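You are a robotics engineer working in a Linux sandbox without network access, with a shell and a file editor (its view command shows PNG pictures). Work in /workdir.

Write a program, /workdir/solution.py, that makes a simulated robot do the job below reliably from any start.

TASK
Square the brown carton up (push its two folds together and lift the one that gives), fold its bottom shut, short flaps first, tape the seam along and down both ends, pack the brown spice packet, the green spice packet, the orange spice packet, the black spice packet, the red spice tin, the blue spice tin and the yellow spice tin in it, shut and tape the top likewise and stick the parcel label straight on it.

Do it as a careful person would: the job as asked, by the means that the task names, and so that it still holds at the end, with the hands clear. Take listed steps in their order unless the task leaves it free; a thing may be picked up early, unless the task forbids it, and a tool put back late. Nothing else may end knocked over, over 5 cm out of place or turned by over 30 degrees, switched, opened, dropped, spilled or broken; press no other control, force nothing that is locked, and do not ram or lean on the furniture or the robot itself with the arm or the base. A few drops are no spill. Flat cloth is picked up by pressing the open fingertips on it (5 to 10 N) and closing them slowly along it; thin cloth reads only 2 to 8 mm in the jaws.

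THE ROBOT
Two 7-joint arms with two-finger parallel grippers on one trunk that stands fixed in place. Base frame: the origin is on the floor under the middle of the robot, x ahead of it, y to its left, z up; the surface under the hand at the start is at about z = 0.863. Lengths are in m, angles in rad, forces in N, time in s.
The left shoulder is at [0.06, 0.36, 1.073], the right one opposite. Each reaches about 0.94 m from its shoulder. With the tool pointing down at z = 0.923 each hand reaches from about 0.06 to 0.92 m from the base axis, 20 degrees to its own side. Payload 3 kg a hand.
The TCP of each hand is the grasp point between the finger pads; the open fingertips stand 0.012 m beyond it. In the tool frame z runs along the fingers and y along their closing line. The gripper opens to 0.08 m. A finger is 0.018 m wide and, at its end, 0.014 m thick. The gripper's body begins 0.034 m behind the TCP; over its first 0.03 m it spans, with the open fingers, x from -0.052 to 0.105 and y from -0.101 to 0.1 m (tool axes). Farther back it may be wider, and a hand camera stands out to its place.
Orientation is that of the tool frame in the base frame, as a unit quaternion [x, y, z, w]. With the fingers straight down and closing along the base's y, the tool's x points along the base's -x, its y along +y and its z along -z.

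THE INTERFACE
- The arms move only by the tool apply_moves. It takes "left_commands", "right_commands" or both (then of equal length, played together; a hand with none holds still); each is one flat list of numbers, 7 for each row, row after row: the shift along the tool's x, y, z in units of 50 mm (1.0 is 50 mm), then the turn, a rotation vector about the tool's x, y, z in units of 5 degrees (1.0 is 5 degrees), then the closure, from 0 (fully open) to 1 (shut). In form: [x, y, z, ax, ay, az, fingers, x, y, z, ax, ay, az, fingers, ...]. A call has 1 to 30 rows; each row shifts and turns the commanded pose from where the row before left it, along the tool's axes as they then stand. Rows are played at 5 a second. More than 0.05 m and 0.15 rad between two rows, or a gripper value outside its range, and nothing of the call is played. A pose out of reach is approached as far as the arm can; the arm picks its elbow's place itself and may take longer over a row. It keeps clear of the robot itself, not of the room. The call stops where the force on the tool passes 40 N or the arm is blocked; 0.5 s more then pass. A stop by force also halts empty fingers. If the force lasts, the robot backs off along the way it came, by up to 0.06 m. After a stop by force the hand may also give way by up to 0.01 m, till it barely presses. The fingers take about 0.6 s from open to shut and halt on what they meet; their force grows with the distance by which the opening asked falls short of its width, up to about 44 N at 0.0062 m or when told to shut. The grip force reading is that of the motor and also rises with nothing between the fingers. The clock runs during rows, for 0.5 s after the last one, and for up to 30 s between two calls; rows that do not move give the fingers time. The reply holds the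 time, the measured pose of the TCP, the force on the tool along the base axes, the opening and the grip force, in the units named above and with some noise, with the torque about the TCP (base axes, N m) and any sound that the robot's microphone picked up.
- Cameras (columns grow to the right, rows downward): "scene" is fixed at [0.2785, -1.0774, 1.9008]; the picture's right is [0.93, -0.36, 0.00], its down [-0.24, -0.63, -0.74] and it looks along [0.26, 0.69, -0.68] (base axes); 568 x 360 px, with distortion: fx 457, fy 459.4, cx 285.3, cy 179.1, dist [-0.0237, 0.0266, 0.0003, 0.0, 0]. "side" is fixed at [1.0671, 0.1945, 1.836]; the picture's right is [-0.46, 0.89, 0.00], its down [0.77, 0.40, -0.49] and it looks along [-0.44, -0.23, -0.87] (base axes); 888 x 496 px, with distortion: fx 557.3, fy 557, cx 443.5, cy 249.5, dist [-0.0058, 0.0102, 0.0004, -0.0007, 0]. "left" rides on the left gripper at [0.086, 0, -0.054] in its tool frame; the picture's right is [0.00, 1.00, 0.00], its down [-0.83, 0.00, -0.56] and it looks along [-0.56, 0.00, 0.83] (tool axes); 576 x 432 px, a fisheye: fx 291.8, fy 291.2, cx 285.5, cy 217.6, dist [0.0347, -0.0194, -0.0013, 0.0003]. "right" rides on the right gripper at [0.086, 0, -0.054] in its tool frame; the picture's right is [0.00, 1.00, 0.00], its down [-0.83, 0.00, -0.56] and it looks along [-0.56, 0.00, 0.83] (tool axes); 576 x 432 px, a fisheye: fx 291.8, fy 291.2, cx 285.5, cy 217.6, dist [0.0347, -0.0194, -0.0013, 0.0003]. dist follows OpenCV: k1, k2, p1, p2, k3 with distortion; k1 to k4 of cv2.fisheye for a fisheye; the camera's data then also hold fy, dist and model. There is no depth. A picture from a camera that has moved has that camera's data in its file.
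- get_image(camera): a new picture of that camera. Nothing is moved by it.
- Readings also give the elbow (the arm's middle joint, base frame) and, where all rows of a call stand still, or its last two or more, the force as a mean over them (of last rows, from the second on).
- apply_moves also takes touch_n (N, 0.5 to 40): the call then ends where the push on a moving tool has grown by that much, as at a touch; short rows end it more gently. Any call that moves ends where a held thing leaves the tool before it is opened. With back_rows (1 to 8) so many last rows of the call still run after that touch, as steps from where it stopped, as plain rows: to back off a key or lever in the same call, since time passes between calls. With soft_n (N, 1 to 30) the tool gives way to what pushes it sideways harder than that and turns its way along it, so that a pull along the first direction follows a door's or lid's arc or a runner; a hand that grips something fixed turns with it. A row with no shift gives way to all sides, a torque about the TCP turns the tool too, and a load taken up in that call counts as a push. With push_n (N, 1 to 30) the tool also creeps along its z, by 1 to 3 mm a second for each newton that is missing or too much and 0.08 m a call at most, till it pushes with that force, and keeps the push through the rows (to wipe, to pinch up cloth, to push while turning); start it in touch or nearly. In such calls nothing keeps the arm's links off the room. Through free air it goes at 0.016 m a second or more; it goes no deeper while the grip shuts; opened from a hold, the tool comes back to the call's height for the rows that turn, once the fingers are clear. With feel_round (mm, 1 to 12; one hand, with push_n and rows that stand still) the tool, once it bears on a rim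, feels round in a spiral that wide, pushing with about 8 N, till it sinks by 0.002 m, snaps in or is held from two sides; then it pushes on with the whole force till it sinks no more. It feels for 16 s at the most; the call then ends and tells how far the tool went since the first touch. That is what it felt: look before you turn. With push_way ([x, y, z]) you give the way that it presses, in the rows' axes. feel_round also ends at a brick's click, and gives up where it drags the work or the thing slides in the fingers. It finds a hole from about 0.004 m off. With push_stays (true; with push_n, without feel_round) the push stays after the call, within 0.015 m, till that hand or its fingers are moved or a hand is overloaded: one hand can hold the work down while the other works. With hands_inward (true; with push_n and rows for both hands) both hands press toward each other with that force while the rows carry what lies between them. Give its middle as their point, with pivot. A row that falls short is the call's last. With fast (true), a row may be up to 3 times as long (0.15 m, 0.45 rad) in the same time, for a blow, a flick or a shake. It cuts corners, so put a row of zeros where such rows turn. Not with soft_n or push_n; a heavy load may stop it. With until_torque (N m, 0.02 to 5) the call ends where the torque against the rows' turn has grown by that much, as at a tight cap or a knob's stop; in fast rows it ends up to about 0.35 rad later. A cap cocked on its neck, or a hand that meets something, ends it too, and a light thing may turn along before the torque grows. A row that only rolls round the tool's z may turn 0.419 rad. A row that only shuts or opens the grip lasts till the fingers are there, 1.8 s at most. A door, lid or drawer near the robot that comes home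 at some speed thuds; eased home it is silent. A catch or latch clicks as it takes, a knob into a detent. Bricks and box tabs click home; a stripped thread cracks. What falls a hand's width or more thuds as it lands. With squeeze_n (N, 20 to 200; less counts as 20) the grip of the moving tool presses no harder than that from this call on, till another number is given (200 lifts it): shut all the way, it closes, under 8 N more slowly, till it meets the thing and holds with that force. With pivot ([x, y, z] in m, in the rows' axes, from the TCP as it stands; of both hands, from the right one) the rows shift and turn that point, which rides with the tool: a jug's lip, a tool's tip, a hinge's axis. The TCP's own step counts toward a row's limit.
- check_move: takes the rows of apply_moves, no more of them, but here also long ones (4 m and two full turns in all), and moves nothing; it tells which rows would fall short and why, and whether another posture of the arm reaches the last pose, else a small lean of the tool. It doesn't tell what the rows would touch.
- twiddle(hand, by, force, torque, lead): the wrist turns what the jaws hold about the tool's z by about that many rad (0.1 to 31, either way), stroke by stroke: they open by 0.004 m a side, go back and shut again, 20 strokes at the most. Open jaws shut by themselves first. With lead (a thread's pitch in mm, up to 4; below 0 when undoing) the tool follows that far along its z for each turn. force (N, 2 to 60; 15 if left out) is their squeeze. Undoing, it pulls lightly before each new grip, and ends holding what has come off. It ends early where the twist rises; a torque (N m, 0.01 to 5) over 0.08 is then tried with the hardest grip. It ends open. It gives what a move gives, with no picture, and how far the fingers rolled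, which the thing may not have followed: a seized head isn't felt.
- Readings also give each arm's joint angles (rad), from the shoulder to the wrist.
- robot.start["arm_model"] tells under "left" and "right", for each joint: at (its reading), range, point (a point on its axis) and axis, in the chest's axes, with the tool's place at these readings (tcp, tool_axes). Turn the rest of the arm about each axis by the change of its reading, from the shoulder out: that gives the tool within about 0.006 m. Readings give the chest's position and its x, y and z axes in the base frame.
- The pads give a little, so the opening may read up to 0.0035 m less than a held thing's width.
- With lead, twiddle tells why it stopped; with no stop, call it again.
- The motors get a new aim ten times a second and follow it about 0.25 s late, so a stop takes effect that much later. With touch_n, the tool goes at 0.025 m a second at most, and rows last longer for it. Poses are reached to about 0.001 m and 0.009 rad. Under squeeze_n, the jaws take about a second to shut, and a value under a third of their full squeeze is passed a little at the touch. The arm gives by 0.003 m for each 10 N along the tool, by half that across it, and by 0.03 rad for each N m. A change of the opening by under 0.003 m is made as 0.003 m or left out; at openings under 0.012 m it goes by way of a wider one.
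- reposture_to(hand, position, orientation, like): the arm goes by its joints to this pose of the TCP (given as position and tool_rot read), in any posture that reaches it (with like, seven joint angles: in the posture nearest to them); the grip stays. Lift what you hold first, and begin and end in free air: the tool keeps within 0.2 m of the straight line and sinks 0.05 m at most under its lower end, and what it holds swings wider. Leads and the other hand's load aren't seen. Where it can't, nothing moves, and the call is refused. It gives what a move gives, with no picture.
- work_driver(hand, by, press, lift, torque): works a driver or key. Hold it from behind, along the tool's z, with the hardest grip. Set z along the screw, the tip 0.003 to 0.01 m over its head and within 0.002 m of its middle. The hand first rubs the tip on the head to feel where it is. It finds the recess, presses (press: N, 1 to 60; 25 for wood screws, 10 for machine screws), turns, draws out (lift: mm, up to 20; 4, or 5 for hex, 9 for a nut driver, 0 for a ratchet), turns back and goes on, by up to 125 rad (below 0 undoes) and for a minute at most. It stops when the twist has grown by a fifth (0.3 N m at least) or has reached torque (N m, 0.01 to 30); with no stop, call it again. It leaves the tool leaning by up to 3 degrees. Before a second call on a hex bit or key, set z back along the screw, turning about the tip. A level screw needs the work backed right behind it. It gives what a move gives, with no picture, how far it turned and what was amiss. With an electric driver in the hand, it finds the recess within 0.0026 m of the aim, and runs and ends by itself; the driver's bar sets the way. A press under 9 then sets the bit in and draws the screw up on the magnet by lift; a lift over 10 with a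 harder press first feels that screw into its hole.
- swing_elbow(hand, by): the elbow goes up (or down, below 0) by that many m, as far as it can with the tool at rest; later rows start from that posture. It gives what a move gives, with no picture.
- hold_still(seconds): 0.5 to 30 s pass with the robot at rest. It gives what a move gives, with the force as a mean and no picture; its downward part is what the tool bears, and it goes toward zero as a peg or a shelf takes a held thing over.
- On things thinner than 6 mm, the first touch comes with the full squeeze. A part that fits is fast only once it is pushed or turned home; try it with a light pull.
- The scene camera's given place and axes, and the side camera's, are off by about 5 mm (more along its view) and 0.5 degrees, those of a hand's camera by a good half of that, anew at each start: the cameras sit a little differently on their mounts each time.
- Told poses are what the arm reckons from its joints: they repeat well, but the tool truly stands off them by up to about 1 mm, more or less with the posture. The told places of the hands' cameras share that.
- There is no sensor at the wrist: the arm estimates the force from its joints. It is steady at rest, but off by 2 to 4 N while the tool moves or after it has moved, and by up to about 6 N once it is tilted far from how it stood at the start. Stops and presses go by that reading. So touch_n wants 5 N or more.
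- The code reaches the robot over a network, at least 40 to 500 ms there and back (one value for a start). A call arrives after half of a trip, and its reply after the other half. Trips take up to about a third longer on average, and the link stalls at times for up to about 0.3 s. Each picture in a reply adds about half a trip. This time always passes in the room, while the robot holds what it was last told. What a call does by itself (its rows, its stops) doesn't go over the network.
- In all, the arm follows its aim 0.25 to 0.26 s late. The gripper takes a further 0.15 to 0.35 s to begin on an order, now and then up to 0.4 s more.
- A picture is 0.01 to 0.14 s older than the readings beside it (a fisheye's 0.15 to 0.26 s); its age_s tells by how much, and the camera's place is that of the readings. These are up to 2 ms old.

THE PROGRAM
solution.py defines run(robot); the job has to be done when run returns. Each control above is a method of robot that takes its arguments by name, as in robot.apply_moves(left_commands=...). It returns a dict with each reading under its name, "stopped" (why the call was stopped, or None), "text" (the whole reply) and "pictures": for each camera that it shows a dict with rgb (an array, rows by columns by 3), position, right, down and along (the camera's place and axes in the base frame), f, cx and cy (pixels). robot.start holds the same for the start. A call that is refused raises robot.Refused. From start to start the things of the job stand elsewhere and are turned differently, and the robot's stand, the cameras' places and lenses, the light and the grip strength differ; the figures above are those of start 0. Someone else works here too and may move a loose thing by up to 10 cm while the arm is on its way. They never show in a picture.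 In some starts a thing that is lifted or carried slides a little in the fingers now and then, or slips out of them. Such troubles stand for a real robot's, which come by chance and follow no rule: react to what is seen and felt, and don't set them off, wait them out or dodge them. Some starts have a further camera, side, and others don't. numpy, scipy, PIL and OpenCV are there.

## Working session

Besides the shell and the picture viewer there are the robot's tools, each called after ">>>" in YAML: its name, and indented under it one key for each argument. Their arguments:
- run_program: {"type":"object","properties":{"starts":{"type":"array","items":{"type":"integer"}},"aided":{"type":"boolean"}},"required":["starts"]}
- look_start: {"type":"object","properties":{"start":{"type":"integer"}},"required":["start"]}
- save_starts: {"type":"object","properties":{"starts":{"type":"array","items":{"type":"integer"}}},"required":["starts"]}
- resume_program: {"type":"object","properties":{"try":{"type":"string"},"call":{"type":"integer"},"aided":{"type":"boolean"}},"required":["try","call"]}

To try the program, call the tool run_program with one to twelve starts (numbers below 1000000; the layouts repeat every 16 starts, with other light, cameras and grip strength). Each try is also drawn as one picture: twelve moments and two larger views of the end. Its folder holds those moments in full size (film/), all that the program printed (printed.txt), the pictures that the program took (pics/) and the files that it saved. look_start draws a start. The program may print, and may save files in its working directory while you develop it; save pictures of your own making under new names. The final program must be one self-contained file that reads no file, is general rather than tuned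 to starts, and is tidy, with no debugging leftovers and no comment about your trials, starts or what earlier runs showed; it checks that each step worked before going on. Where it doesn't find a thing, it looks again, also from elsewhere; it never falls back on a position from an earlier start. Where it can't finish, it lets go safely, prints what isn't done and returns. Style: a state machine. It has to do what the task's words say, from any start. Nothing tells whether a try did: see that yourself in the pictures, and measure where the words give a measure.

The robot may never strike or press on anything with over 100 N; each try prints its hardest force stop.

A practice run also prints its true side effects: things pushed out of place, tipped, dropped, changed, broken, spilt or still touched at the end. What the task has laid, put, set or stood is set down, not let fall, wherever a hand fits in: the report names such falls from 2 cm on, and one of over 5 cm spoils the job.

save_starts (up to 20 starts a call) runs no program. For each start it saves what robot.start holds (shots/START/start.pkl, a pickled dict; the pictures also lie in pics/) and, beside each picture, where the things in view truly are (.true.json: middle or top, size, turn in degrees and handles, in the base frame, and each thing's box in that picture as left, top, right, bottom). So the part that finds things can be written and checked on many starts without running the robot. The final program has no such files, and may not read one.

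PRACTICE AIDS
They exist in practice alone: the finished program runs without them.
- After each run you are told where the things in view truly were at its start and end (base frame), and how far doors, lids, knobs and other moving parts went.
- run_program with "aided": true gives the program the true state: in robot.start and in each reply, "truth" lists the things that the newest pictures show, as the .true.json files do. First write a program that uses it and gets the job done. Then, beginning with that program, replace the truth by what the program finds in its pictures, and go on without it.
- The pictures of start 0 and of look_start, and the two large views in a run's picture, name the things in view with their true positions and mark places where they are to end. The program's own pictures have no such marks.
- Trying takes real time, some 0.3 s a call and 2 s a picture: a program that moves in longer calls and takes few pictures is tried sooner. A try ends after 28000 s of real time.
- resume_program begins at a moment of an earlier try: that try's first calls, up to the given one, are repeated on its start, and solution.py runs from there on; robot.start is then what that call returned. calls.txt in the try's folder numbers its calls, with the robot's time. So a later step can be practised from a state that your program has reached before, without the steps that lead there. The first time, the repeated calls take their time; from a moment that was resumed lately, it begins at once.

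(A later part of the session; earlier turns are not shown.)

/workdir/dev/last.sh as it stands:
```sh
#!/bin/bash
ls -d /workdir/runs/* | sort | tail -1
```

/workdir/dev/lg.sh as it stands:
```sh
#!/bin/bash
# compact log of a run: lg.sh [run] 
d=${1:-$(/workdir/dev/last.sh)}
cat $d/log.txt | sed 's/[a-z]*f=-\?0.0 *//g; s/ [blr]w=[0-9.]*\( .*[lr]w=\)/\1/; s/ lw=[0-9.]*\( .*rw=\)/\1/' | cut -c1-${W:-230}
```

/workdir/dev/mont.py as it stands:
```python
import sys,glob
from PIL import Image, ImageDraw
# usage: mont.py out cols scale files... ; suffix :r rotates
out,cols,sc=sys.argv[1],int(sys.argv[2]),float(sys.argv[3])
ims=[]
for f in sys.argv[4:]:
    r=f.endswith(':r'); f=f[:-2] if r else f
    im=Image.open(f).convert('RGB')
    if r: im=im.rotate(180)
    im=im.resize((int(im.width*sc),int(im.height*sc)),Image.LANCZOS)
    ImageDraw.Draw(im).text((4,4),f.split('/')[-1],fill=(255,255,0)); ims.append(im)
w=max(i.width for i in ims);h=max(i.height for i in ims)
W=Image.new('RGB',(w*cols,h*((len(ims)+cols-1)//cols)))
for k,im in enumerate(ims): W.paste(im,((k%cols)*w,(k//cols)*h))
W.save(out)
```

>>> run_program:
  starts: [16,17,18,19,20,21,22,23]
  aided: true

```text
start 16: the program crashed; ended at 2 s after 2 calls; force stops 0; side effects: none; picture: runs/042_start16/film.png
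truly, at the start (base frame, m): brown carton middle [0.641, -0.033, 0.865], turned -95.0 degrees; spice packet middle [0.612, 0.194, 0.882], turned -136.0 degrees; brown carton inside top [0.596, -0.029, 0.951], turned -95.0 degrees; spice packet middle [0.784, 0.318, 0.882], turned 28.0 degrees; spice packet middle [0.709, 0.173, 0.882], turned -159.0 degrees; spice packet middle [0.617, 0.358, 0.882], turned 15.0 degrees; spice tin middle [0.496, 0.38, 0.882], turned 55.0 degrees; spice tin middle [0.414, 0.138, 0.882], turned 64.0 degrees; spice tin middle [0.442, 0.253, 0.882], turned -59.0 degrees; parcel label middle [0.662, -0.548, 0.938], turned -79.0 degrees; brown carton back wall middle [0.626, -0.202, 0.875], turned to 178.0 degrees (shut 90.0, open 0.0); brown carton back bottom flap middle [0.532, -0.194, 0.875], turned to 0.0 degrees (shut 90.0, open 0.0); brown carton back top flap middle [0.719, -0.21, 0.875], turned to 0.0 degrees (shut 90.0, open 0.0); brown carton right wall middle [0.623, -0.237, 0.868], turned to 2.0 degrees (shut 90.0, open 0.0); brown carton left wall middle [0.644, 0.002, 0.872], turned to 2.0 degrees (shut 90.0, open 0.0); brown carton front bottom flap middle [0.547, -0.025, 0.865], turned to 0.0 degrees (shut 90.0, open 0.0)
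truly, at the end (base frame, m): brown carton middle [0.641, -0.033, 0.865], turned -95.0 degrees; spice packet middle [0.612, 0.194, 0.882], turned -136.0 degrees; brown carton inside top [0.596, -0.029, 0.951], turned -95.0 degrees; spice packet middle [0.784, 0.318, 0.882], turned 28.0 degrees; spice packet middle [0.709, 0.173, 0.882], turned -159.0 degrees; spice packet middle [0.617, 0.358, 0.882], turned 15.0 degrees; spice tin middle [0.496, 0.38, 0.882], turned 55.0 degrees; spice tin middle [0.414, 0.138, 0.882], turned 64.0 degrees; spice tin middle [0.442, 0.253, 0.882], turned -59.0 degrees; parcel label middle [0.662, -0.548, 0.938], turned -79.0 degrees; brown carton back bottom flap middle [0.532, -0.194, 0.875], turned to 0.0 degrees (shut 90.0, open 0.0); brown carton right bottom flap middle [0.533, -0.229, 0.868], turned to -0.0 degrees (shut 90.0, open 0.0); brown carton back wall middle [0.626, -0.202, 0.875], turned to 178.0 degrees (shut 90.0, open 0.0); brown carton right wall middle [0.623, -0.237, 0.868], turned to 2.0 degrees (shut 90.0, open 0.0)
truly, parts that move: brown carton back wall turns from 90 (shut) to 0 (open) degrees: 178 at the start, 178 to 178 on the way, 178 at the end; brown carton back bottom flap turns from 90 (shut) to 0 (open) degrees: 0 at the start, 0 to 0 on the way, 0 at the end; brown carton back top flap turns from 90 (shut) to 0 (open) degrees: 0 at the start, 0 to 0 on the way, 0 at the end; brown carton right wall turns from 90 (shut) to 0 (open) degrees: 2 at the start, 2 to 2 on the way, 2 at the end; brown carton left wall turns from 90 (shut) to 0 (open) degrees: 2 at the start, 2 to 2 on the way, 2 at the end; brown carton front bottom flap turns from 90 (shut) to 0 (open) degrees: 0 at the start, 0 to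 0 on the way, 0 at the end; brown carton right bottom flap turns from 90 (shut) to 0 (open) degrees: -0 at the start, -0 to -0 on the way, -0 at the end
Traceback (most recent call last):
  File "solution.py", line 427, in run
    for h in HANDS: shoot(h,'near')
                    ~~~~~^^^^^^^^^^
  File "solution.py", line 420, in shoot
    shots.append(dict(tag=tag,hand=h,pic={k:v for k,v in p.items() if k!='rgb'},truth=q.get('truth'),pose=(q[h+'_position'],q[h+'_tool_rot'],q[h+'_opening'])))
                                                                                                           ~^^^^^^^^^^^^^^^
KeyError: 'left_position'

start 17: the program crashed; ended at 3 s after 2 calls; force stops 0; side effects: none; picture: runs/042_start17/film.png
truly, at the start (base frame, m): brown carton middle [0.629, -0.116, 0.865], turned -58.0 degrees; spice packet middle [0.874, 0.287, 0.882], turned -166.0 degrees; brown carton inside top [0.591, -0.14, 0.951], turned -58.0 degrees; spice packet middle [0.425, 0.051, 0.882], turned 24.0 degrees; spice packet middle [0.657, 0.184, 0.882], turned -171.0 degrees; spice packet middle [0.781, 0.154, 0.882], turned -98.0 degrees; spice tin middle [0.608, 0.086, 0.882], turned -100.0 degrees; spice tin middle [0.618, 0.306, 0.882], turned 50.0 degrees; spice tin middle [0.467, 0.267, 0.882], turned -22.0 degrees; parcel label middle [0.767, -0.65, 0.938], turned -81.0 degrees; brown carton left bottom flap middle [0.534, -0.134, 0.872], turned to 0.0 degrees (shut 90.0, open 0.0); brown carton front bottom flap middle [0.549, -0.166, 0.865], turned to 0.0 degrees (shut 90.0, open 0.0); brown carton back bottom flap middle [0.639, -0.31, 0.875], turned to 0.0 degrees (shut 90.0, open 0.0); brown carton left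 wall middle [0.61, -0.087, 0.872], turned to 2.0 degrees (shut 90.0, open 0.0); brown carton right bottom flap middle [0.661, -0.338, 0.868], turned to -0.0 degrees (shut 90.0, open 0.0); brown carton back wall middle [0.719, -0.261, 0.875], turned to 178.0 degrees (shut 90.0, open 0.0)
truly, at the end (base frame, m): brown carton middle [0.629, -0.116, 0.865], turned -58.0 degrees; spice packet middle [0.874, 0.287, 0.882], turned -166.0 degrees; brown carton inside top [0.591, -0.14, 0.951], turned -58.0 degrees; spice packet middle [0.425, 0.051, 0.882], turned 24.0 degrees; spice packet middle [0.657, 0.184, 0.882], turned -171.0 degrees; spice packet middle [0.781, 0.154, 0.882], turned -98.0 degrees; spice tin middle [0.608, 0.086, 0.882], turned -100.0 degrees; spice tin middle [0.618, 0.306, 0.882], turned 50.0 degrees; spice tin middle [0.467, 0.267, 0.882], turned -22.0 degrees; parcel label middle [0.767, -0.65, 0.938], turned -81.0 degrees; brown carton front bottom flap middle [0.549, -0.166, 0.865], turned to 0.0 degrees (shut 90.0, open 0.0); brown carton left bottom flap middle [0.534, -0.134, 0.872], turned to 0.0 degrees (shut 90.0, open 0.0); brown carton back bottom flap middle [0.639, -0.31, 0.875], turned to 0.0 degrees (shut 90.0, open 0.0); brown carton right bottom flap middle [0.661, -0.338, 0.868], turned to -0.0 degrees (shut 90.0, open 0.0); red tape gun middle [0.557, -0.502, 0.892], turned 3.0 degrees
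truly, parts that move: brown carton left bottom flap turns from 90 (shut) to 0 (open) degrees: 0 at the start, 0 to 0 on the way, 0 at the end; brown carton front bottom flap turns from 90 (shut) to 0 (open) degrees: 0 at the start, 0 to 0 on the way, 0 at the end; brown carton back bottom flap turns from 90 (shut) to 0 (open) degrees: 0 at the start, 0 to 0 on the way, 0 at the end; brown carton left wall turns from 90 (shut) to 0 (open) degrees: 2 at the start, 2 to 2 on the way, 2 at the end; brown carton right bottom flap turns from 90 (shut) to 0 (open) degrees: -0 at the start, -0 to -0 on the way, -0 at the end; brown carton back wall turns from 90 (shut) to 0 (open) degrees: 178 at the start, 178 to 178 on the way, 178 at the end
Traceback (most recent call last):
  File "solution.py", line 427, in run
    for h in HANDS: shoot(h,'near')
                    ~~~~~^^^^^^^^^^
  File "solution.py", line 420, in shoot
    shots.append(dict(tag=tag,hand=h,pic={k:v for k,v in p.items() if k!='rgb'},truth=q.get('truth'),pose=(q[h+'_position'],q[h+'_tool_rot'],q[h+'_opening'])))
                                                                                                           ~^^^^^^^^^^^^^^^
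KeyError: 'left_position'

start 18: the program crashed; ended at 3 s after 2 calls; force stops 0; side effects: none; picture: runs/042_start18/film.png
truly, at the start (base frame, m): brown carton middle [0.689, -0.019, 0.865], turned -90.0 degrees; spice packet middle [0.726, 0.163, 0.882], turned -81.0 degrees; brown carton inside top [0.644, -0.019, 0.951], turned -90.0 degrees; spice packet middle [0.905, 0.153, 0.882], turned -33.0 degrees; spice packet middle [0.818, 0.232, 0.882], turned -5.0 degrees; spice packet middle [0.631, 0.359, 0.882], turned -154.0 degrees; spice tin middle [0.589, 0.224, 0.882], turned 125.0 degrees; spice tin middle [0.443, 0.213, 0.882], turned -155.0 degrees; spice tin middle [0.667, 0.278, 0.882], turned -15.0 degrees; parcel label middle [0.746, -0.591, 0.938], turned -89.0 degrees; brown carton back bottom flap middle [0.596, -0.19, 0.875], turned to 0.0 degrees (shut 90.0, open 0.0); brown carton right bottom flap middle [0.601, -0.225, 0.868], turned to -0.0 degrees (shut 90.0, open 0.0); brown carton front bottom flap middle [0.595, -0.02, 0.865], turned to 0.0 degrees (shut 90.0, open 0.0); brown carton left bottom flap middle [0.598, 0.015, 0.872], turned to 0.0 degrees (shut 90.0, open 0.0); brown carton back wall middle [0.69, -0.189, 0.875], turned to 178.0 degrees (shut 90.0, open 0.0); brown carton left wall middle [0.688, 0.016, 0.872], turned to 2.0 degrees (shut 90.0, open 0.0)
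truly, at the end (base frame, m): brown carton middle [0.689, -0.019, 0.865], turned -90.0 degrees; spice packet middle [0.726, 0.163, 0.882], turned -81.0 degrees; brown carton inside top [0.644, -0.019, 0.951], turned -90.0 degrees; spice packet middle [0.905, 0.153, 0.882], turned -33.0 degrees; spice packet middle [0.818, 0.232, 0.882], turned -5.0 degrees; spice packet middle [0.631, 0.359, 0.882], turned -154.0 degrees; spice tin middle [0.589, 0.224, 0.882], turned 125.0 degrees; spice tin middle [0.443, 0.213, 0.882], turned -155.0 degrees; spice tin middle [0.667, 0.278, 0.882], turned -15.0 degrees; parcel label middle [0.746, -0.591, 0.938], turned -89.0 degrees; brown carton back bottom flap middle [0.596, -0.19, 0.875], turned to 0.0 degrees (shut 90.0, open 0.0); brown carton right bottom flap middle [0.601, -0.225, 0.868], turned to -0.0 degrees (shut 90.0, open 0.0); red tape gun middle [0.645, -0.414, 0.892], turned 9.0 degrees
truly, parts that move: brown carton back bottom flap turns from 90 (shut) to 0 (open) degrees: 0 at the start, 0 to 0 on the way, 0 at the end; brown carton right bottom flap turns from 90 (shut) to 0 (open) degrees: -0 at the start, -0 to -0 on the way, -0 at the end; brown carton front bottom flap turns from 90 (shut) to 0 (open) degrees: 0 at the start, 0 to 0 on the way, 0 at the end; brown carton left bottom flap turns from 90 (shut) to 0 (open) degrees: 0 at the start, 0 to 0 on the way, 0 at the end; brown carton back wall turns from 90 (shut) to 0 (open) degrees: 178 at the start, 178 to 178 on the way, 178 at the end; brown carton left wall turns from 90 (shut) to 0 (open) degrees: 2 at the start, 2 to 2 on the way, 2 at the end
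Traceback (most recent call last):
  File "solution.py", line 427, in run
    for h in HANDS: shoot(h,'near')
                    ~~~~~^^^^^^^^^^
  File "solution.py", line 420, in shoot
    shots.append(dict(tag=tag,hand=h,pic={k:v for k,v in p.items() if k!='rgb'},truth=q.get('truth'),pose=(q[h+'_position'],q[h+'_tool_rot'],q[h+'_opening'])))
                                                                                                           ~^^^^^^^^^^^^^^^
KeyError: 'left_position'

start 19: the program crashed; ended at 2 s after 2 calls; force stops 0; side effects: none; picture: runs/042_start19/film.png
truly, at the start (base frame, m): brown carton middle [0.559, -0.065, 0.865], turned -160.0 degrees; spice packet middle [0.725, 0.085, 0.882], turned -144.0 degrees; brown carton inside top [0.544, -0.023, 0.951], turned -160.0 degrees; spice packet middle [0.529, 0.157, 0.882], turned -87.0 degrees; spice packet middle [0.482, 0.28, 0.882], turned 118.0 degrees; spice packet middle [0.761, 0.348, 0.882], turned 143.0 degrees; spice tin middle [0.496, 0.448, 0.882], turned -153.0 degrees; spice tin middle [0.625, 0.27, 0.882], turned -81.0 degrees; spice tin middle [0.645, 0.346, 0.882], turned 117.0 degrees; parcel label middle [0.698, -0.514, 0.938], turned -82.0 degrees; brown carton left top flap middle [0.623, -0.137, 0.872], turned to 0.0 degrees (shut 90.0, open 0.0); brown carton front top flap middle [0.592, -0.153, 0.865], turned to 0.0 degrees (shut 90.0, open 0.0); brown carton left wall middle [0.592, -0.053, 0.872], turned to 2.0 degrees (shut 90.0, open 0.0); brown carton back top flap middle [0.432, -0.211, 0.875], turned to 0.0 degrees (shut 90.0, open 0.0); red tape gun middle [0.606, -0.338, 0.892], turned 11.0 degrees; brown carton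 back wall middle [0.4, -0.123, 0.875], turned to 178.0 degrees (shut 90.0, open 0.0)
truly, at the end (base frame, m): brown carton middle [0.559, -0.065, 0.865], turned -160.0 degrees; spice packet middle [0.725, 0.085, 0.882], turned -144.0 degrees; brown carton inside top [0.544, -0.023, 0.951], turned -160.0 degrees; spice packet middle [0.529, 0.157, 0.882], turned -87.0 degrees; spice packet middle [0.482, 0.28, 0.882], turned 118.0 degrees; spice packet middle [0.761, 0.348, 0.882], turned 143.0 degrees; spice tin middle [0.496, 0.448, 0.882], turned -153.0 degrees; spice tin middle [0.625, 0.27, 0.882], turned -81.0 degrees; spice tin middle [0.645, 0.346, 0.882], turned 117.0 degrees; parcel label middle [0.698, -0.514, 0.938], turned -82.0 degrees; brown carton back top flap middle [0.432, -0.211, 0.875], turned to 0.0 degrees (shut 90.0, open 0.0); brown carton right top flap middle [0.398, -0.22, 0.868], turned to -0.0 degrees (shut 90.0, open 0.0); red tape gun middle [0.606, -0.338, 0.892], turned 11.0 degrees; brown carton back wall middle [0.4, -0.123, 0.875], turned to 178.0 degrees (shut 90.0, open 0.0); brown carton right wall middle [0.367, -0.135, 0.868], turned to 2.0 degrees (shut 90.0, open 0.0); brown carton front top flap middle [0.592, -0.153, 0.865], turned to 0.0 degrees (shut 90.0, open 0.0)
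truly, parts that move: brown carton left top flap turns from 90 (shut) to 0 (open) degrees: 0 at the start, 0 to 0 on the way, 0 at the end; brown carton front top flap turns from 90 (shut) to 0 (open) degrees: 0 at the start, 0 to 0 on the way, 0 at the end; brown carton left wall turns from 90 (shut) to 0 (open) degrees: 2 at the start, 2 to 2 on the way, 2 at the end; brown carton back top flap turns from 90 (shut) to 0 (open) degrees: 0 at the start, 0 to 0 on the way, 0 at the end; brown carton back wall turns from 90 (shut) to 0 (open) degrees: 178 at the start, 178 to 178 on the way, 178 at the end; brown carton right top flap turns from 90 (shut) to 0 (open) degrees: -0 at the start, -0 to -0 on the way, -0 at the end; brown carton right wall turns from 90 (shut) to 0 (open) degrees: 2 at the start, 2 to 2 on the way, 2 at the end
Traceback (most recent call last):
  File "solution.py", line 427, in run
    for h in HANDS: shoot(h,'near')
                    ~~~~~^^^^^^^^^^
  File "solution.py", line 420, in shoot
    shots.append(dict(tag=tag,hand=h,pic={k:v for k,v in p.items() if k!='rgb'},truth=q.get('truth'),pose=(q[h+'_position'],q[h+'_tool_rot'],q[h+'_opening'])))
                                                                                                           ~^^^^^^^^^^^^^^^
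KeyError: 'left_position'

start 20: the program crashed; ended at 3 s after 2 calls; force stops 0; side effects: none; picture: runs/042_start20/film.png
truly, at the start (base frame, m): brown carton middle [0.627, -0.018, 0.865], turned -91.0 degrees; spice packet middle [0.581, 0.194, 0.882], turned -63.0 degrees; brown carton inside top [0.582, -0.017, 0.951], turned -91.0 degrees; spice packet middle [0.528, 0.305, 0.882], turned 166.0 degrees; spice packet middle [0.74, 0.237, 0.882], turned -49.0 degrees; spice packet middle [0.834, 0.336, 0.882], turned 168.0 degrees; spice tin middle [0.498, 0.204, 0.882], turned 84.0 degrees; spice tin middle [0.397, 0.052, 0.882], turned -33.0 degrees; spice tin middle [0.434, 0.32, 0.882], turned -63.0 degrees; parcel label middle [0.683, -0.546, 0.938], turned -93.0 degrees; brown carton back wall middle [0.624, -0.187, 0.875], turned to 178.0 degrees (shut 90.0, open 0.0); brown carton back bottom flap middle [0.53, -0.186, 0.875], turned to 0.0 degrees (shut 90.0, open 0.0); brown carton front bottom flap middle [0.533, -0.016, 0.865], turned to 0.0 degrees (shut 90.0, open 0.0); brown carton back top flap middle [0.718, -0.189, 0.875], turned to 0.0 degrees (shut 90.0, open 0.0); brown carton left bottom flap middle [0.538, 0.019, 0.872], turned to 0.0 degrees (shut 90.0, open 0.0); brown carton left wall middle [0.628, 0.018, 0.872], turned to 2.0 degrees (shut 90.0, open 0.0)
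truly, at the end (base frame, m): brown carton middle [0.627, -0.018, 0.865], turned -91.0 degrees; spice packet middle [0.581, 0.194, 0.882], turned -63.0 degrees; brown carton inside top [0.582, -0.017, 0.951], turned -91.0 degrees; spice packet middle [0.528, 0.305, 0.882], turned 166.0 degrees; spice packet middle [0.74, 0.237, 0.882], turned -49.0 degrees; spice packet middle [0.834, 0.336, 0.882], turned 168.0 degrees; spice tin middle [0.498, 0.204, 0.882], turned 84.0 degrees; spice tin middle [0.397, 0.052, 0.882], turned -33.0 degrees; spice tin middle [0.434, 0.32, 0.882], turned -63.0 degrees; parcel label middle [0.683, -0.546, 0.938], turned -93.0 degrees; red tape gun middle [0.53, -0.39, 0.892], turned 13.0 degrees; brown carton back bottom flap middle [0.53, -0.186, 0.875], turned to 0.0 degrees (shut 90.0, open 0.0); brown carton back wall middle [0.624, -0.187, 0.875], turned to 178.0 degrees (shut 90.0, open 0.0); brown carton left bottom flap middle [0.538, 0.019, 0.872], turned to 0.0 degrees (shut 90.0, open 0.0)
truly, parts that move: brown carton back wall turns from 90 (shut) to 0 (open) degrees: 178 at the start, 178 to 178 on the way, 178 at the end; brown carton back bottom flap turns from 90 (shut) to 0 (open) degrees: 0 at the start, 0 to 0 on the way, 0 at the end; brown carton front bottom flap turns from 90 (shut) to 0 (open) degrees: 0 at the start, 0 to 0 on the way, 0 at the end; brown carton back top flap turns from 90 (shut) to 0 (open) degrees: 0 at the start, 0 to 0 on the way, 0 at the end; brown carton left bottom flap turns from 90 (shut) to 0 (open) degrees: 0 at the start, 0 to 0 on the way, 0 at the end; brown carton left wall turns from 90 (shut) to 0 (open) degrees: 2 at the start, 2 to 2 on the way, 2 at the end
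Traceback (most recent call last):
  File "solution.py", line 427, in run
    for h in HANDS: shoot(h,'near')
                    ~~~~~^^^^^^^^^^
  File "solution.py", line 420, in shoot
    shots.append(dict(tag=tag,hand=h,pic={k:v for k,v in p.items() if k!='rgb'},truth=q.get('truth'),pose=(q[h+'_position'],q[h+'_tool_rot'],q[h+'_opening'])))
                                                                                                           ~^^^^^^^^^^^^^^^
KeyError: 'left_position'

start 21: the program crashed; ended at 3 s after 2 calls; force stops 0; side effects: none; picture: runs/042_start21/film.png
truly, at the start (base frame, m): spice packet middle [0.539, 0.234, 0.882], turned -160.0 degrees; brown carton inside top [0.536, 0.034, 0.951], turned 174.0 degrees; spice packet middle [0.582, 0.367, 0.882], turned -21.0 degrees; spice packet middle [0.8, 0.203, 0.882], turned -88.0 degrees; spice packet middle [0.773, 0.385, 0.882], turned 91.0 degrees; spice tin middle [0.456, 0.321, 0.882], turned -41.0 degrees; spice tin middle [0.442, 0.208, 0.882], turned -125.0 degrees; spice tin middle [0.651, 0.256, 0.882], turned 77.0 degrees; parcel label middle [0.687, -0.543, 0.938], turned -96.0 degrees; brown carton left wall middle [0.567, -0.014, 0.872], turned to 2.0 degrees (shut 90.0, open 0.0); brown carton left top flap middle [0.558, -0.103, 0.872], turned to 0.0 degrees (shut 90.0, open 0.0); brown carton front top flap middle [0.522, -0.104, 0.865], turned to 0.0 degrees (shut 90.0, open 0.0); brown carton left bottom flap middle [0.576, 0.076, 0.872], turned to 0.0 degrees (shut 90.0, open 0.0); brown carton front bottom flap middle [0.541, 0.083, 0.865], turned to 0.0 degrees (shut 90.0, open 0.0); brown carton back wall middle [0.363, 0.007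, 0.875], turned to 178.0 degrees (shut 90.0, open 0.0); brown carton back top flap middle [0.353, -0.086, 0.875], turned to 0.0 degrees (shut 90.0, open 0.0)
truly, at the end (base frame, m): spice packet middle [0.539, 0.234, 0.882], turned -160.0 degrees; brown carton inside top [0.536, 0.034, 0.951], turned 174.0 degrees; spice packet middle [0.582, 0.367, 0.882], turned -21.0 degrees; spice packet middle [0.8, 0.203, 0.882], turned -88.0 degrees; spice packet middle [0.773, 0.385, 0.882], turned 91.0 degrees; spice tin middle [0.456, 0.321, 0.882], turned -41.0 degrees; spice tin middle [0.442, 0.208, 0.882], turned -125.0 degrees; spice tin middle [0.651, 0.256, 0.882], turned 77.0 degrees; parcel label middle [0.687, -0.543, 0.938], turned -96.0 degrees; red tape gun middle [0.569, -0.419, 0.892], turned 2.0 degrees; brown carton back bottom flap middle [0.372, 0.1, 0.875], turned to 0.0 degrees (shut 90.0, open 0.0); brown carton front bottom flap middle [0.541, 0.083, 0.865], turned to 0.0 degrees (shut 90.0, open 0.0); brown carton left top flap middle [0.558, -0.103, 0.872], turned to 0.0 degrees (shut 90.0, open 0.0); brown carton front top flap middle [0.522, -0.104, 0.865], turned to 0.0 degrees (shut 90.0, open 0.0); brown carton left bottom flap middle [0.576, 0.076, 0.872], turned to 0.0 degrees (shut 90.0, open 0.0); brown carton right bottom flap middle [0.337, 0.1, 0.868], turned to -0.0 degrees (shut 90.0, open 0.0)
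truly, parts that move: brown carton left wall turns from 90 (shut) to 0 (open) degrees: 2 at the start, 2 to 2 on the way, 2 at the end; brown carton left top flap turns from 90 (shut) to 0 (open) degrees: 0 at the start, 0 to 0 on the way, 0 at the end; brown carton front top flap turns from 90 (shut) to 0 (open) degrees: 0 at the start, 0 to 0 on the way, 0 at the end; brown carton left bottom flap turns from 90 (shut) to 0 (open) degrees: 0 at the start, 0 to 0 on the way, 0 at the end; brown carton front bottom flap turns from 90 (shut) to 0 (open) degrees: 0 at the start, 0 to 0 on the way, 0 at the end; brown carton back wall turns from 90 (shut) to 0 (open) degrees: 178 at the start, 178 to 178 on the way, 178 at the end; brown carton back top flap turns from 90 (shut) to 0 (open) degrees: 0 at the start, 0 to 0 on the way, 0 at the end; brown carton back bottom flap turns from 90 (shut) to 0 (open) degrees: 0 at the start, 0 to 0 on the way, 0 at the end
Traceback (most recent call last):
  File "solution.py", line 427, in run
    for h in HANDS: shoot(h,'near')
                    ~~~~~^^^^^^^^^^
  File "solution.py", line 420, in shoot
    shots.append(dict(tag=tag,hand=h,pic={k:v for k,v in p.items() if k!='rgb'},truth=q.get('truth'),pose=(q[h+'_position'],q[h+'_tool_rot'],q[h+'_opening'])))
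                                                                                                           ~^^^^^^^^^^^^^^^
KeyError: 'left_position'

start 22: the program crashed; ended at 2 s after 2 calls; force stops 0; side effects: none; picture: runs/042_start22/film.png
truly, at the start (base frame, m): brown carton middle [0.635, -0.093, 0.865], turned -168.0 degrees; spice packet middle [0.708, 0.224, 0.882], turned -28.0 degrees; brown carton inside top [0.626, -0.049, 0.951], turned -168.0 degrees; spice packet middle [0.566, 0.284, 0.882], turned 103.0 degrees; spice packet middle [0.859, 0.293, 0.882], turned -109.0 degrees; spice packet middle [0.709, 0.306, 0.882], turned -5.0 degrees; spice tin middle [0.523, 0.146, 0.882], turned 130.0 degrees; spice tin middle [0.701, 0.403, 0.882], turned -22.0 degrees; spice tin middle [0.463, 0.252, 0.882], turned -148.0 degrees; parcel label middle [0.7, -0.567, 0.938], turned -86.0 degrees; brown carton left top flap middle [0.688, -0.173, 0.872], turned to 0.0 degrees (shut 90.0, open 0.0); brown carton front top flap middle [0.655, -0.185, 0.865], turned to 0.0 degrees (shut 90.0, open 0.0); brown carton left wall middle [0.67, -0.085, 0.872], turned to 2.0 degrees (shut 90.0, open 0.0); brown carton back top flap middle [0.489, -0.22, 0.875], turned to 0.0 degrees (shut 90.0, open 0.0); brown carton back wall middle [0.469, -0.128, 0.875], turned to 178.0 degrees (shut 90.0, open 0.0); brown carton left bottom flap middle [0.651, 0.003, 0.872], turned to 0.0 degrees (shut 90.0, open 0.0)
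truly, at the end (base frame, m): brown carton middle [0.635, -0.093, 0.865], turned -168.0 degrees; spice packet middle [0.708, 0.224, 0.882], turned -28.0 degrees; brown carton inside top [0.626, -0.049, 0.951], turned -168.0 degrees; spice packet middle [0.566, 0.284, 0.882], turned 103.0 degrees; spice packet middle [0.859, 0.293, 0.882], turned -109.0 degrees; spice packet middle [0.709, 0.306, 0.882], turned -5.0 degrees; spice tin middle [0.523, 0.146, 0.882], turned 130.0 degrees; spice tin middle [0.701, 0.403, 0.882], turned -22.0 degrees; spice tin middle [0.463, 0.252, 0.882], turned -148.0 degrees; parcel label middle [0.7, -0.567, 0.938], turned -86.0 degrees; brown carton back top flap middle [0.489, -0.22, 0.875], turned to 0.0 degrees (shut 90.0, open 0.0); red tape gun middle [0.585, -0.377, 0.892], turned 15.0 degrees; brown carton back wall middle [0.469, -0.128, 0.875], turned to 178.0 degrees (shut 90.0, open 0.0); brown carton front top flap middle [0.655, -0.185, 0.865], turned to 0.0 degrees (shut 90.0, open 0.0)
truly, parts that move: brown carton left top flap turns from 90 (shut) to 0 (open) degrees: 0 at the start, 0 to 0 on the way, 0 at the end; brown carton front top flap turns from 90 (shut) to 0 (open) degrees: 0 at the start, 0 to 0 on the way, 0 at the end; brown carton left wall turns from 90 (shut) to 0 (open) degrees: 2 at the start, 2 to 2 on the way, 2 at the end; brown carton back top flap turns from 90 (shut) to 0 (open) degrees: 0 at the start, 0 to 0 on the way, 0 at the end; brown carton back wall turns from 90 (shut) to 0 (open) degrees: 178 at the start, 178 to 178 on the way, 178 at the end; brown carton left bottom flap turns from 90 (shut) to 0 (open) degrees: 0 at the start, 0 to 0 on the way, 0 at the end
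Traceback (most recent call last):
  File "solution.py", line 427, in run
    for h in HANDS: shoot(h,'near')
                    ~~~~~^^^^^^^^^^
  File "solution.py", line 420, in shoot
    shots.append(dict(tag=tag,hand=h,pic={k:v for k,v in p.items() if k!='rgb'},truth=q.get('truth'),pose=(q[h+'_position'],q[h+'_tool_rot'],q[h+'_opening'])))
                                                                                                           ~^^^^^^^^^^^^^^^
KeyError: 'left_position'

start 23: the program crashed; ended at 3 s after 2 calls; force stops 0; side effects: none; picture: runs/042_start23/film.png
truly, at the start (base frame, m): brown carton middle [0.656, 0.046, 0.865], turned -88.0 degrees; spice packet middle [0.707, 0.298, 0.882], turned -91.0 degrees; brown carton inside top [0.611, 0.045, 0.951], turned -88.0 degrees; spice packet middle [0.894, 0.273, 0.882], turned 27.0 degrees; spice packet middle [0.767, 0.422, 0.882], turned 178.0 degrees; spice packet middle [0.664, 0.414, 0.882], turned -151.0 degrees; spice tin middle [0.626, 0.216, 0.882], turned 27.0 degrees; spice tin middle [0.478, 0.198, 0.882], turned 113.0 degrees; spice tin middle [0.567, 0.301, 0.882], turned 73.0 degrees; parcel label middle [0.785, -0.483, 0.938], turned -97.0 degrees; brown carton back wall middle [0.662, -0.123, 0.875], turned to 178.0 degrees (shut 90.0, open 0.0); brown carton back bottom flap middle [0.568, -0.127, 0.875], turned to 0.0 degrees (shut 90.0, open 0.0); brown carton back top flap middle [0.755, -0.12, 0.875], turned to 0.0 degrees (shut 90.0, open 0.0); brown carton right top flap middle [0.753, -0.155, 0.868], turned to -0.0 degrees (shut 90.0, open 0.0); red tape gun middle [0.646, -0.314, 0.892], turned 10.0 degrees; brown carton front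 bottom flap middle [0.562, 0.043, 0.865], turned to 0.0 degrees (shut 90.0, open 0.0)
truly, at the end (base frame, m): brown carton middle [0.656, 0.046, 0.865], turned -88.0 degrees; spice packet middle [0.707, 0.298, 0.882], turned -91.0 degrees; brown carton inside top [0.611, 0.045, 0.951], turned -88.0 degrees; spice packet middle [0.894, 0.273, 0.882], turned 27.0 degrees; spice packet middle [0.767, 0.422, 0.882], turned 178.0 degrees; spice packet middle [0.664, 0.414, 0.882], turned -151.0 degrees; spice tin middle [0.626, 0.216, 0.882], turned 27.0 degrees; spice tin middle [0.478, 0.198, 0.882], turned 113.0 degrees; spice tin middle [0.567, 0.301, 0.882], turned 73.0 degrees; parcel label middle [0.785, -0.483, 0.938], turned -97.0 degrees; red tape gun middle [0.646, -0.314, 0.892], turned 10.0 degrees; brown carton back bottom flap middle [0.568, -0.127, 0.875], turned to 0.0 degrees (shut 90.0, open 0.0); brown carton left bottom flap middle [0.564, 0.078, 0.872], turned to 0.0 degrees (shut 90.0, open 0.0); brown carton front bottom flap middle [0.562, 0.043, 0.865], turned to 0.0 degrees (shut 90.0, open 0.0)
truly, parts that move: brown carton back wall turns from 90 (shut) to 0 (open) degrees: 178 at the start, 178 to 178 on the way, 178 at the end; brown carton back bottom flap turns from 90 (shut) to 0 (open) degrees: 0 at the start, 0 to 0 on the way, 0 at the end; brown carton back top flap turns from 90 (shut) to 0 (open) degrees: 0 at the start, 0 to 0 on the way, 0 at the end; brown carton right top flap turns from 90 (shut) to 0 (open) degrees: -0 at the start, -0 to -0 on the way, -0 at the end; brown carton front bottom flap turns from 90 (shut) to 0 (open) degrees: 0 at the start, 0 to 0 on the way, 0 at the end; brown carton left bottom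 flap turns from 90 (shut) to 0 (open) degrees: 0 at the start, 0 to 0 on the way, 0 at the end
Traceback (most recent call last):
  File "solution.py", line 427, in run
    for h in HANDS: shoot(h,'near')
                    ~~~~~^^^^^^^^^^
  File "solution.py", line 420, in shoot
    shots.append(dict(tag=tag,hand=h,pic={k:v for k,v in p.items() if k!='rgb'},truth=q.get('truth'),pose=(q[h+'_position'],q[h+'_tool_rot'],q[h+'_opening'])))
                                                                                                           ~^^^^^^^^^^^^^^^
KeyError: 'left_position'
```

```bash
cd /workdir; rm -rf runs/042*; sed -i "s/pose=(q\[h+'_position'\],q\[h+'_tool_rot'\],q\[h+'_opening'\])/pose=(A.last[h+'_position'],A.last[h+'_tool_rot'],A.last[h+'_opening'])/" solution.py
```

```text
(no output)
```

>>> run_program:
  starts: [16]
  aided: true

```text
start 16: the program ran to its end; ended at 109 s after 62 calls; force stops 1, the hardest at 121 N; side effects: none; picture: runs/043_start16/film.png
truly, at the start (base frame, m): brown carton middle [0.641, -0.033, 0.865], turned -95.0 degrees; spice packet middle [0.612, 0.194, 0.882], turned -136.0 degrees; brown carton inside top [0.596, -0.029, 0.951], turned -95.0 degrees; spice packet middle [0.784, 0.318, 0.882], turned 28.0 degrees; spice packet middle [0.709, 0.173, 0.882], turned -159.0 degrees; spice packet middle [0.617, 0.358, 0.882], turned 15.0 degrees; spice tin middle [0.496, 0.38, 0.882], turned 55.0 degrees; spice tin middle [0.414, 0.138, 0.882], turned 64.0 degrees; spice tin middle [0.442, 0.253, 0.882], turned -59.0 degrees; parcel label middle [0.662, -0.548, 0.938], turned -79.0 degrees; brown carton back wall middle [0.626, -0.202, 0.875], turned to 178.0 degrees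 (shut 90.0, open 0.0); brown carton back bottom flap middle [0.532, -0.194, 0.875], turned to 0.0 degrees (shut 90.0, open 0.0); brown carton back top flap middle [0.719, -0.21, 0.875], turned to 0.0 degrees (shut 90.0, open 0.0); brown carton right wall middle [0.623, -0.237, 0.868], turned to 2.0 degrees (shut 90.0, open 0.0); brown carton left wall middle [0.644, 0.002, 0.872], turned to 2.0 degrees (shut 90.0, open 0.0); brown carton front bottom flap middle [0.547, -0.025, 0.865], turned to 0.0 degrees (shut 90.0, open 0.0)
truly, at the end (base frame, m): brown carton middle [0.641, -0.033, 0.865], turned -95.0 degrees; spice packet middle [0.612, 0.194, 0.882], turned -136.0 degrees; brown carton inside top [0.596, -0.029, 0.951], turned -95.0 degrees; spice packet middle [0.784, 0.318, 0.882], turned 28.0 degrees; spice packet middle [0.709, 0.172, 0.882], turned -159.0 degrees; spice packet middle [0.617, 0.358, 0.882], turned 15.0 degrees; spice tin middle [0.495, 0.381, 0.882], turned 55.0 degrees; spice tin middle [0.414, 0.14, 0.882], turned 63.0 degrees; spice tin middle [0.467, 0.294, 0.882], turned -60.0 degrees; parcel label middle [0.662, -0.548, 0.938], turned -79.0 degrees; label feeder middle [0.687, -0.543, 0.9], turned -79.0 degrees; brown carton left top flap middle [0.733, -0.006, 0.872], turned to 0.0 degrees (shut 90.0, open 0.0); brown carton left wall middle [0.644, 0.002, 0.872], turned to 2.0 degrees (shut 90.0, open 0.0); brown carton front top flap middle [0.734, -0.041, 0.865], turned to 0.0 degrees (shut 90.0, open 0.0); brown carton left bottom flap middle [0.554, 0.01, 0.872], turned to 0.0 degrees (shut 90.0, open 0.0); red tape gun middle [0.735, -0.395, 0.892], turned 5.0 degrees
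truly, parts that move: brown carton back wall turns from 90 (shut) to 0 (open) degrees: 178 at the start, 178 to 178 on the way, 178 at the end; brown carton back bottom flap turns from 90 (shut) to 0 (open) degrees: 0 at the start, 0 to 0 on the way, 0 at the end; brown carton back top flap turns from 90 (shut) to 0 (open) degrees: 0 at the start, 0 to 0 on the way, 0 at the end; brown carton right wall turns from 90 (shut) to 0 (open) degrees: 2 at the start, 2 to 2 on the way, 2 at the end; brown carton left wall turns from 90 (shut) to 0 (open) degrees: 2 at the start, 2 to 2 on the way, 2 at the end; brown carton front bottom flap turns from 90 (shut) to 0 (open) degrees: 0 at the start, 0 to 0 on the way, 0 at the end; brown carton right bottom flap turns from 90 (shut) to 0 (open) degrees: -0 at the start, -0 to -0 on the way, -0 at the end; brown carton right top flap turns from 90 (shut) to 0 (open) degrees: -0 at the start, -0 to -0 on the way, -0 at the end
```

```bash
cd /workdir; W=170 dev/lg.sh | grep -v "img"
```

```text
#1  t2 L(0.4704,0.2407,1.2565) F(-1.0,0.6,-0.4) o0.0801 R(0.4696,-0.2797,1.2572) F(-2.5,-0.8,-1.2) o0.0801   
   J [0.148, -0.241, 0.086, 1.822, 0.08, 1.796, 0.243] [0.19, -0.271, -0.019, 1.85, 0.044, 1.798, 0.178]
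    new near brown carton [0.641, -0.033, 0.865] -95.0 0
    new near spice packet [0.612, 0.194, 0.882] -136.0 0
    new near spice packet [0.784, 0.318, 0.882] 28.0 0
    new near spice packet [0.709, 0.173, 0.882] -159.0 0
    new near spice packet [0.617, 0.358, 0.882] 15.0 0
    new near spice tin [0.496, 0.38, 0.882] 55.0 0
    new near spice tin [0.414, 0.138, 0.882] 64.0 0
    new near spice tin [0.442, 0.253, 0.882] -59.0 0
    new near parcel label [0.662, -0.548, 0.938] -79.0 0
#4  t5 L(0.6964,0.2001,1.2030) F(0.6,0.2,1.2) o0.0801 R(0.6495,-0.3592,1.1974) F(-0.3,1.7,-0.8) o0.0801   
   J [0.171, 0.501, 0.096, 0.998, -0.003, 1.796, 0.262] [0.091, 0.281, -0.11, 1.333, 0.03, 1.772, -0.016]
    new far red tape gun [0.734, -0.396, 0.892] 5.0 0
    new far label feeder [0.687, -0.543, 0.9] -79.0 0
#7  t8 L(0.5703,0.2999,1.2264) F(0.0,0.6,-0.8) o0.0801 R(0.6888,-0.4177,1.0104) F(1.3,1.9,-0.9) o0.0504   
#9  t9 R(0.6888,-0.4181,0.9207) F(-1.1,2.6,1.5) o0.0504   
#11  t10 R(0.6887,-0.4181,0.9039) F(-0.3,-0.8,1.2) o0.0504  STOP:stopped in row 1 (right hand): the force on the tool passed its limit at 121 N (the readings are from aft
#12  t12 R(0.6888,-0.4176,0.9039) F(0.0,-1.5,-0.7) o0.0218   
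#14  t14 R(0.6895,-0.4161,0.9890) F(1.0,2.1,-3.2) o0.0218   
    new gunup red tape gun [0.735, -0.395, 0.976] 5.0 1
#16  t20 R(0.6889,-0.4166,1.0472) F(-0.6,0.6,-2.1) o0.0218   
#17  t23 R(0.6891,-0.4163,0.9902) F(-1.0,1.2,-2.7) o0.0218   
    new gunup red tape gun [0.733, -0.396, 0.97] 5.0 9
#19  t26 R(0.6900,-0.4160,0.9043) F(-6.6,1.0,21.6) o0.0218   
#20  t29 R(0.6394,-0.4207,1.0915) F(0.5,2.7,-0.5) o0.0498   
#21  t31 R(0.6419,-0.5472,1.0878) F(-1.6,1.8,0.2) o0.0798   
#23  t34 L(0.4969,0.3812,0.9910) F(-0.5,-0.2,0.3) o0.0689   
#25  t36 L(0.4969,0.3816,0.9011) F(0.7,-0.4,-0.6) o0.0689   
#26  t39 L(0.4970,0.3817,0.9006) F(0.7,0.1,-0.6) o0.0468   
#27  t44 L(0.4966,0.3810,0.9305) F(2.2,1.4,-0.1) o0.0468   
    new held spice tin [0.495, 0.381, 0.913] 55.0 0
#29  t45 L(0.4967,0.3813,0.9017) F(0.8,0.1,0.0) o0.0468   
#30  t48 L(0.4963,0.3812,0.9909) F(-0.6,1.1,-0.5) o0.0697   
#31  t50 L(0.4135,0.1394,0.9901) F(0.4,1.8,0.0) o0.0697   
#33  t51 L(0.4140,0.1398,0.8995) F(1.4,-0.5,0.4) o0.0697   
#34  t54 L(0.4142,0.1396,0.8996) F(1.5,0.0,0.2) o0.0473   
#35  t59 L(0.4142,0.1388,0.9304) F(0.3,-0.5,-0.5) o0.0473   
    new held spice tin [0.414, 0.139, 0.913] 63.0 0
#37  t61 L(0.4146,0.1399,0.9011) F(0.0,2.0,0.9) o0.0473   
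#38  t63 L(0.4139,0.1395,0.9902) F(-0.6,0.3,0.8) o0.0703   
#39  t64 L(0.4416,0.2544,0.9899) F(0.8,0.6,-0.8) o0.0703   
#41  t66 L(0.4425,0.2540,0.8998) F(0.2,0.4,1.0) o0.0703   
#42  t68 L(0.4425,0.2545,0.9008) F(0.4,0.7,0.8) o0.0468   
#43  t71 L(0.4417,0.2455,1.1503) F(1.5,2.0,1.0) o0.0370  STOP:stopped in row 10 (left hand): the held thing left the tool; the commanded pose is now the measured one hear
    new held spice tin [0.465, 0.274, 0.882] -53.0 0
#45  t76 L(0.4424,0.2525,0.9140) F(-6.9,3.2,28.0) o0.0003   
#46  t79 L(0.4422,0.2536,0.9920) F(0.2,1.0,-0.7) o0.0703   
#47  t81 L(0.6123,0.1944,0.9923) F(0.0,0.0,-0.6) o0.0703   
    new item spice tin [0.467, 0.294, 0.882] -60.0 0
#49  t83 L(0.6121,0.1937,0.9021) F(-0.9,0.6,-0.2) o0.0703   
#50  t86 L(0.6123,0.1936,0.9023) F(-0.6,0.7,-1.0) o0.0428   
#51  t91 L(0.6116,0.1943,0.9319) F(1.3,1.0,0.0) o0.0428   
    new held spice packet [0.612, 0.194, 0.912] -136.0 0
#53  t93 L(0.6116,0.1936,0.9032) F(0.5,-0.5,1.0) o0.0428   
#54  t95 L(0.6122,0.1943,0.9925) F(0.5,-0.2,-0.1) o0.0700   
#55  t96 L(0.7089,0.1730,0.9920) F(0.4,0.8,-0.2) o0.0700   
#57  t98 L(0.7090,0.1724,0.9025) F(-0.3,-0.2,0.6) o0.0700   
#58  t100 L(0.7090,0.1724,0.9024) F(-0.5,-0.2,1.0) o0.0426   
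#59  t106 L(0.7085,0.1734,0.9323) F(1.4,0.5,0.6) o0.0426   
    new held spice packet [0.708, 0.173, 0.912] -159.0 0
#61  t107 L(0.7092,0.1725,0.9033) F(1.7,0.4,-0.3) o0.0426   
#62  t109 L(0.7087,0.1731,0.9921) F(0.0,1.0,1.3) o0.0697   
```

```bash
cd /workdir
P=runs/043_start16/pics; ls $P/*.png | tr '\n' ' '; grep -h "STOP" runs/043_start16/log.txt | cut -c1-500; python3 dev/mont.py v/m.png 4 0.85 $(for f in $(ls $P/*left.png $P/*right.png | sort | head -16); do echo $f:r; done)
```

```text
runs/043_start16/pics/000_left.png runs/043_start16/pics/000_right.png runs/043_start16/pics/000_scene.png runs/043_start16/pics/000_side.png runs/043_start16/pics/002_left.png runs/043_start16/pics/003_right.png runs/043_start16/pics/005_left.png runs/043_start16/pics/006_right.png runs/043_start16/pics/009_right.png runs/043_start16/pics/011_right.png runs/043_start16/pics/014_right.png runs/043_start16/pics/017_right.png runs/043_start16/pics/021_right.png runs/043_start16/pics/027_right.png runs/043_start16/pics/029_left.png runs/043_start16/pics/035_left.png runs/043_start16/pics/040_left.png runs/043_start16/pics/045_left.png runs/043_start16/pics/049_left.png runs/043_start16/pics/055_left.png runs/043_start16/pics/060_left.png runs/043_start16/pics/066_left.png runs/043_start16/pics/070_left.png runs/043_start16/pics/076_left.png #11  t10 R(0.6887,-0.4181,0.9039) F(-0.3,-0.8,1.2) o0.0504  STOP:stopped in row 1 (right hand): the force on the tool passed its limit at 121 N (the readings are from after th 
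#43  t71 L(0.4417,0.2455,1.1503) F(1.5,2.0,1.0) o0.0370  STOP:stopped in row 10 (left hand): the held thing left the tool; the commanded pose is now the measured one heard: thud
```

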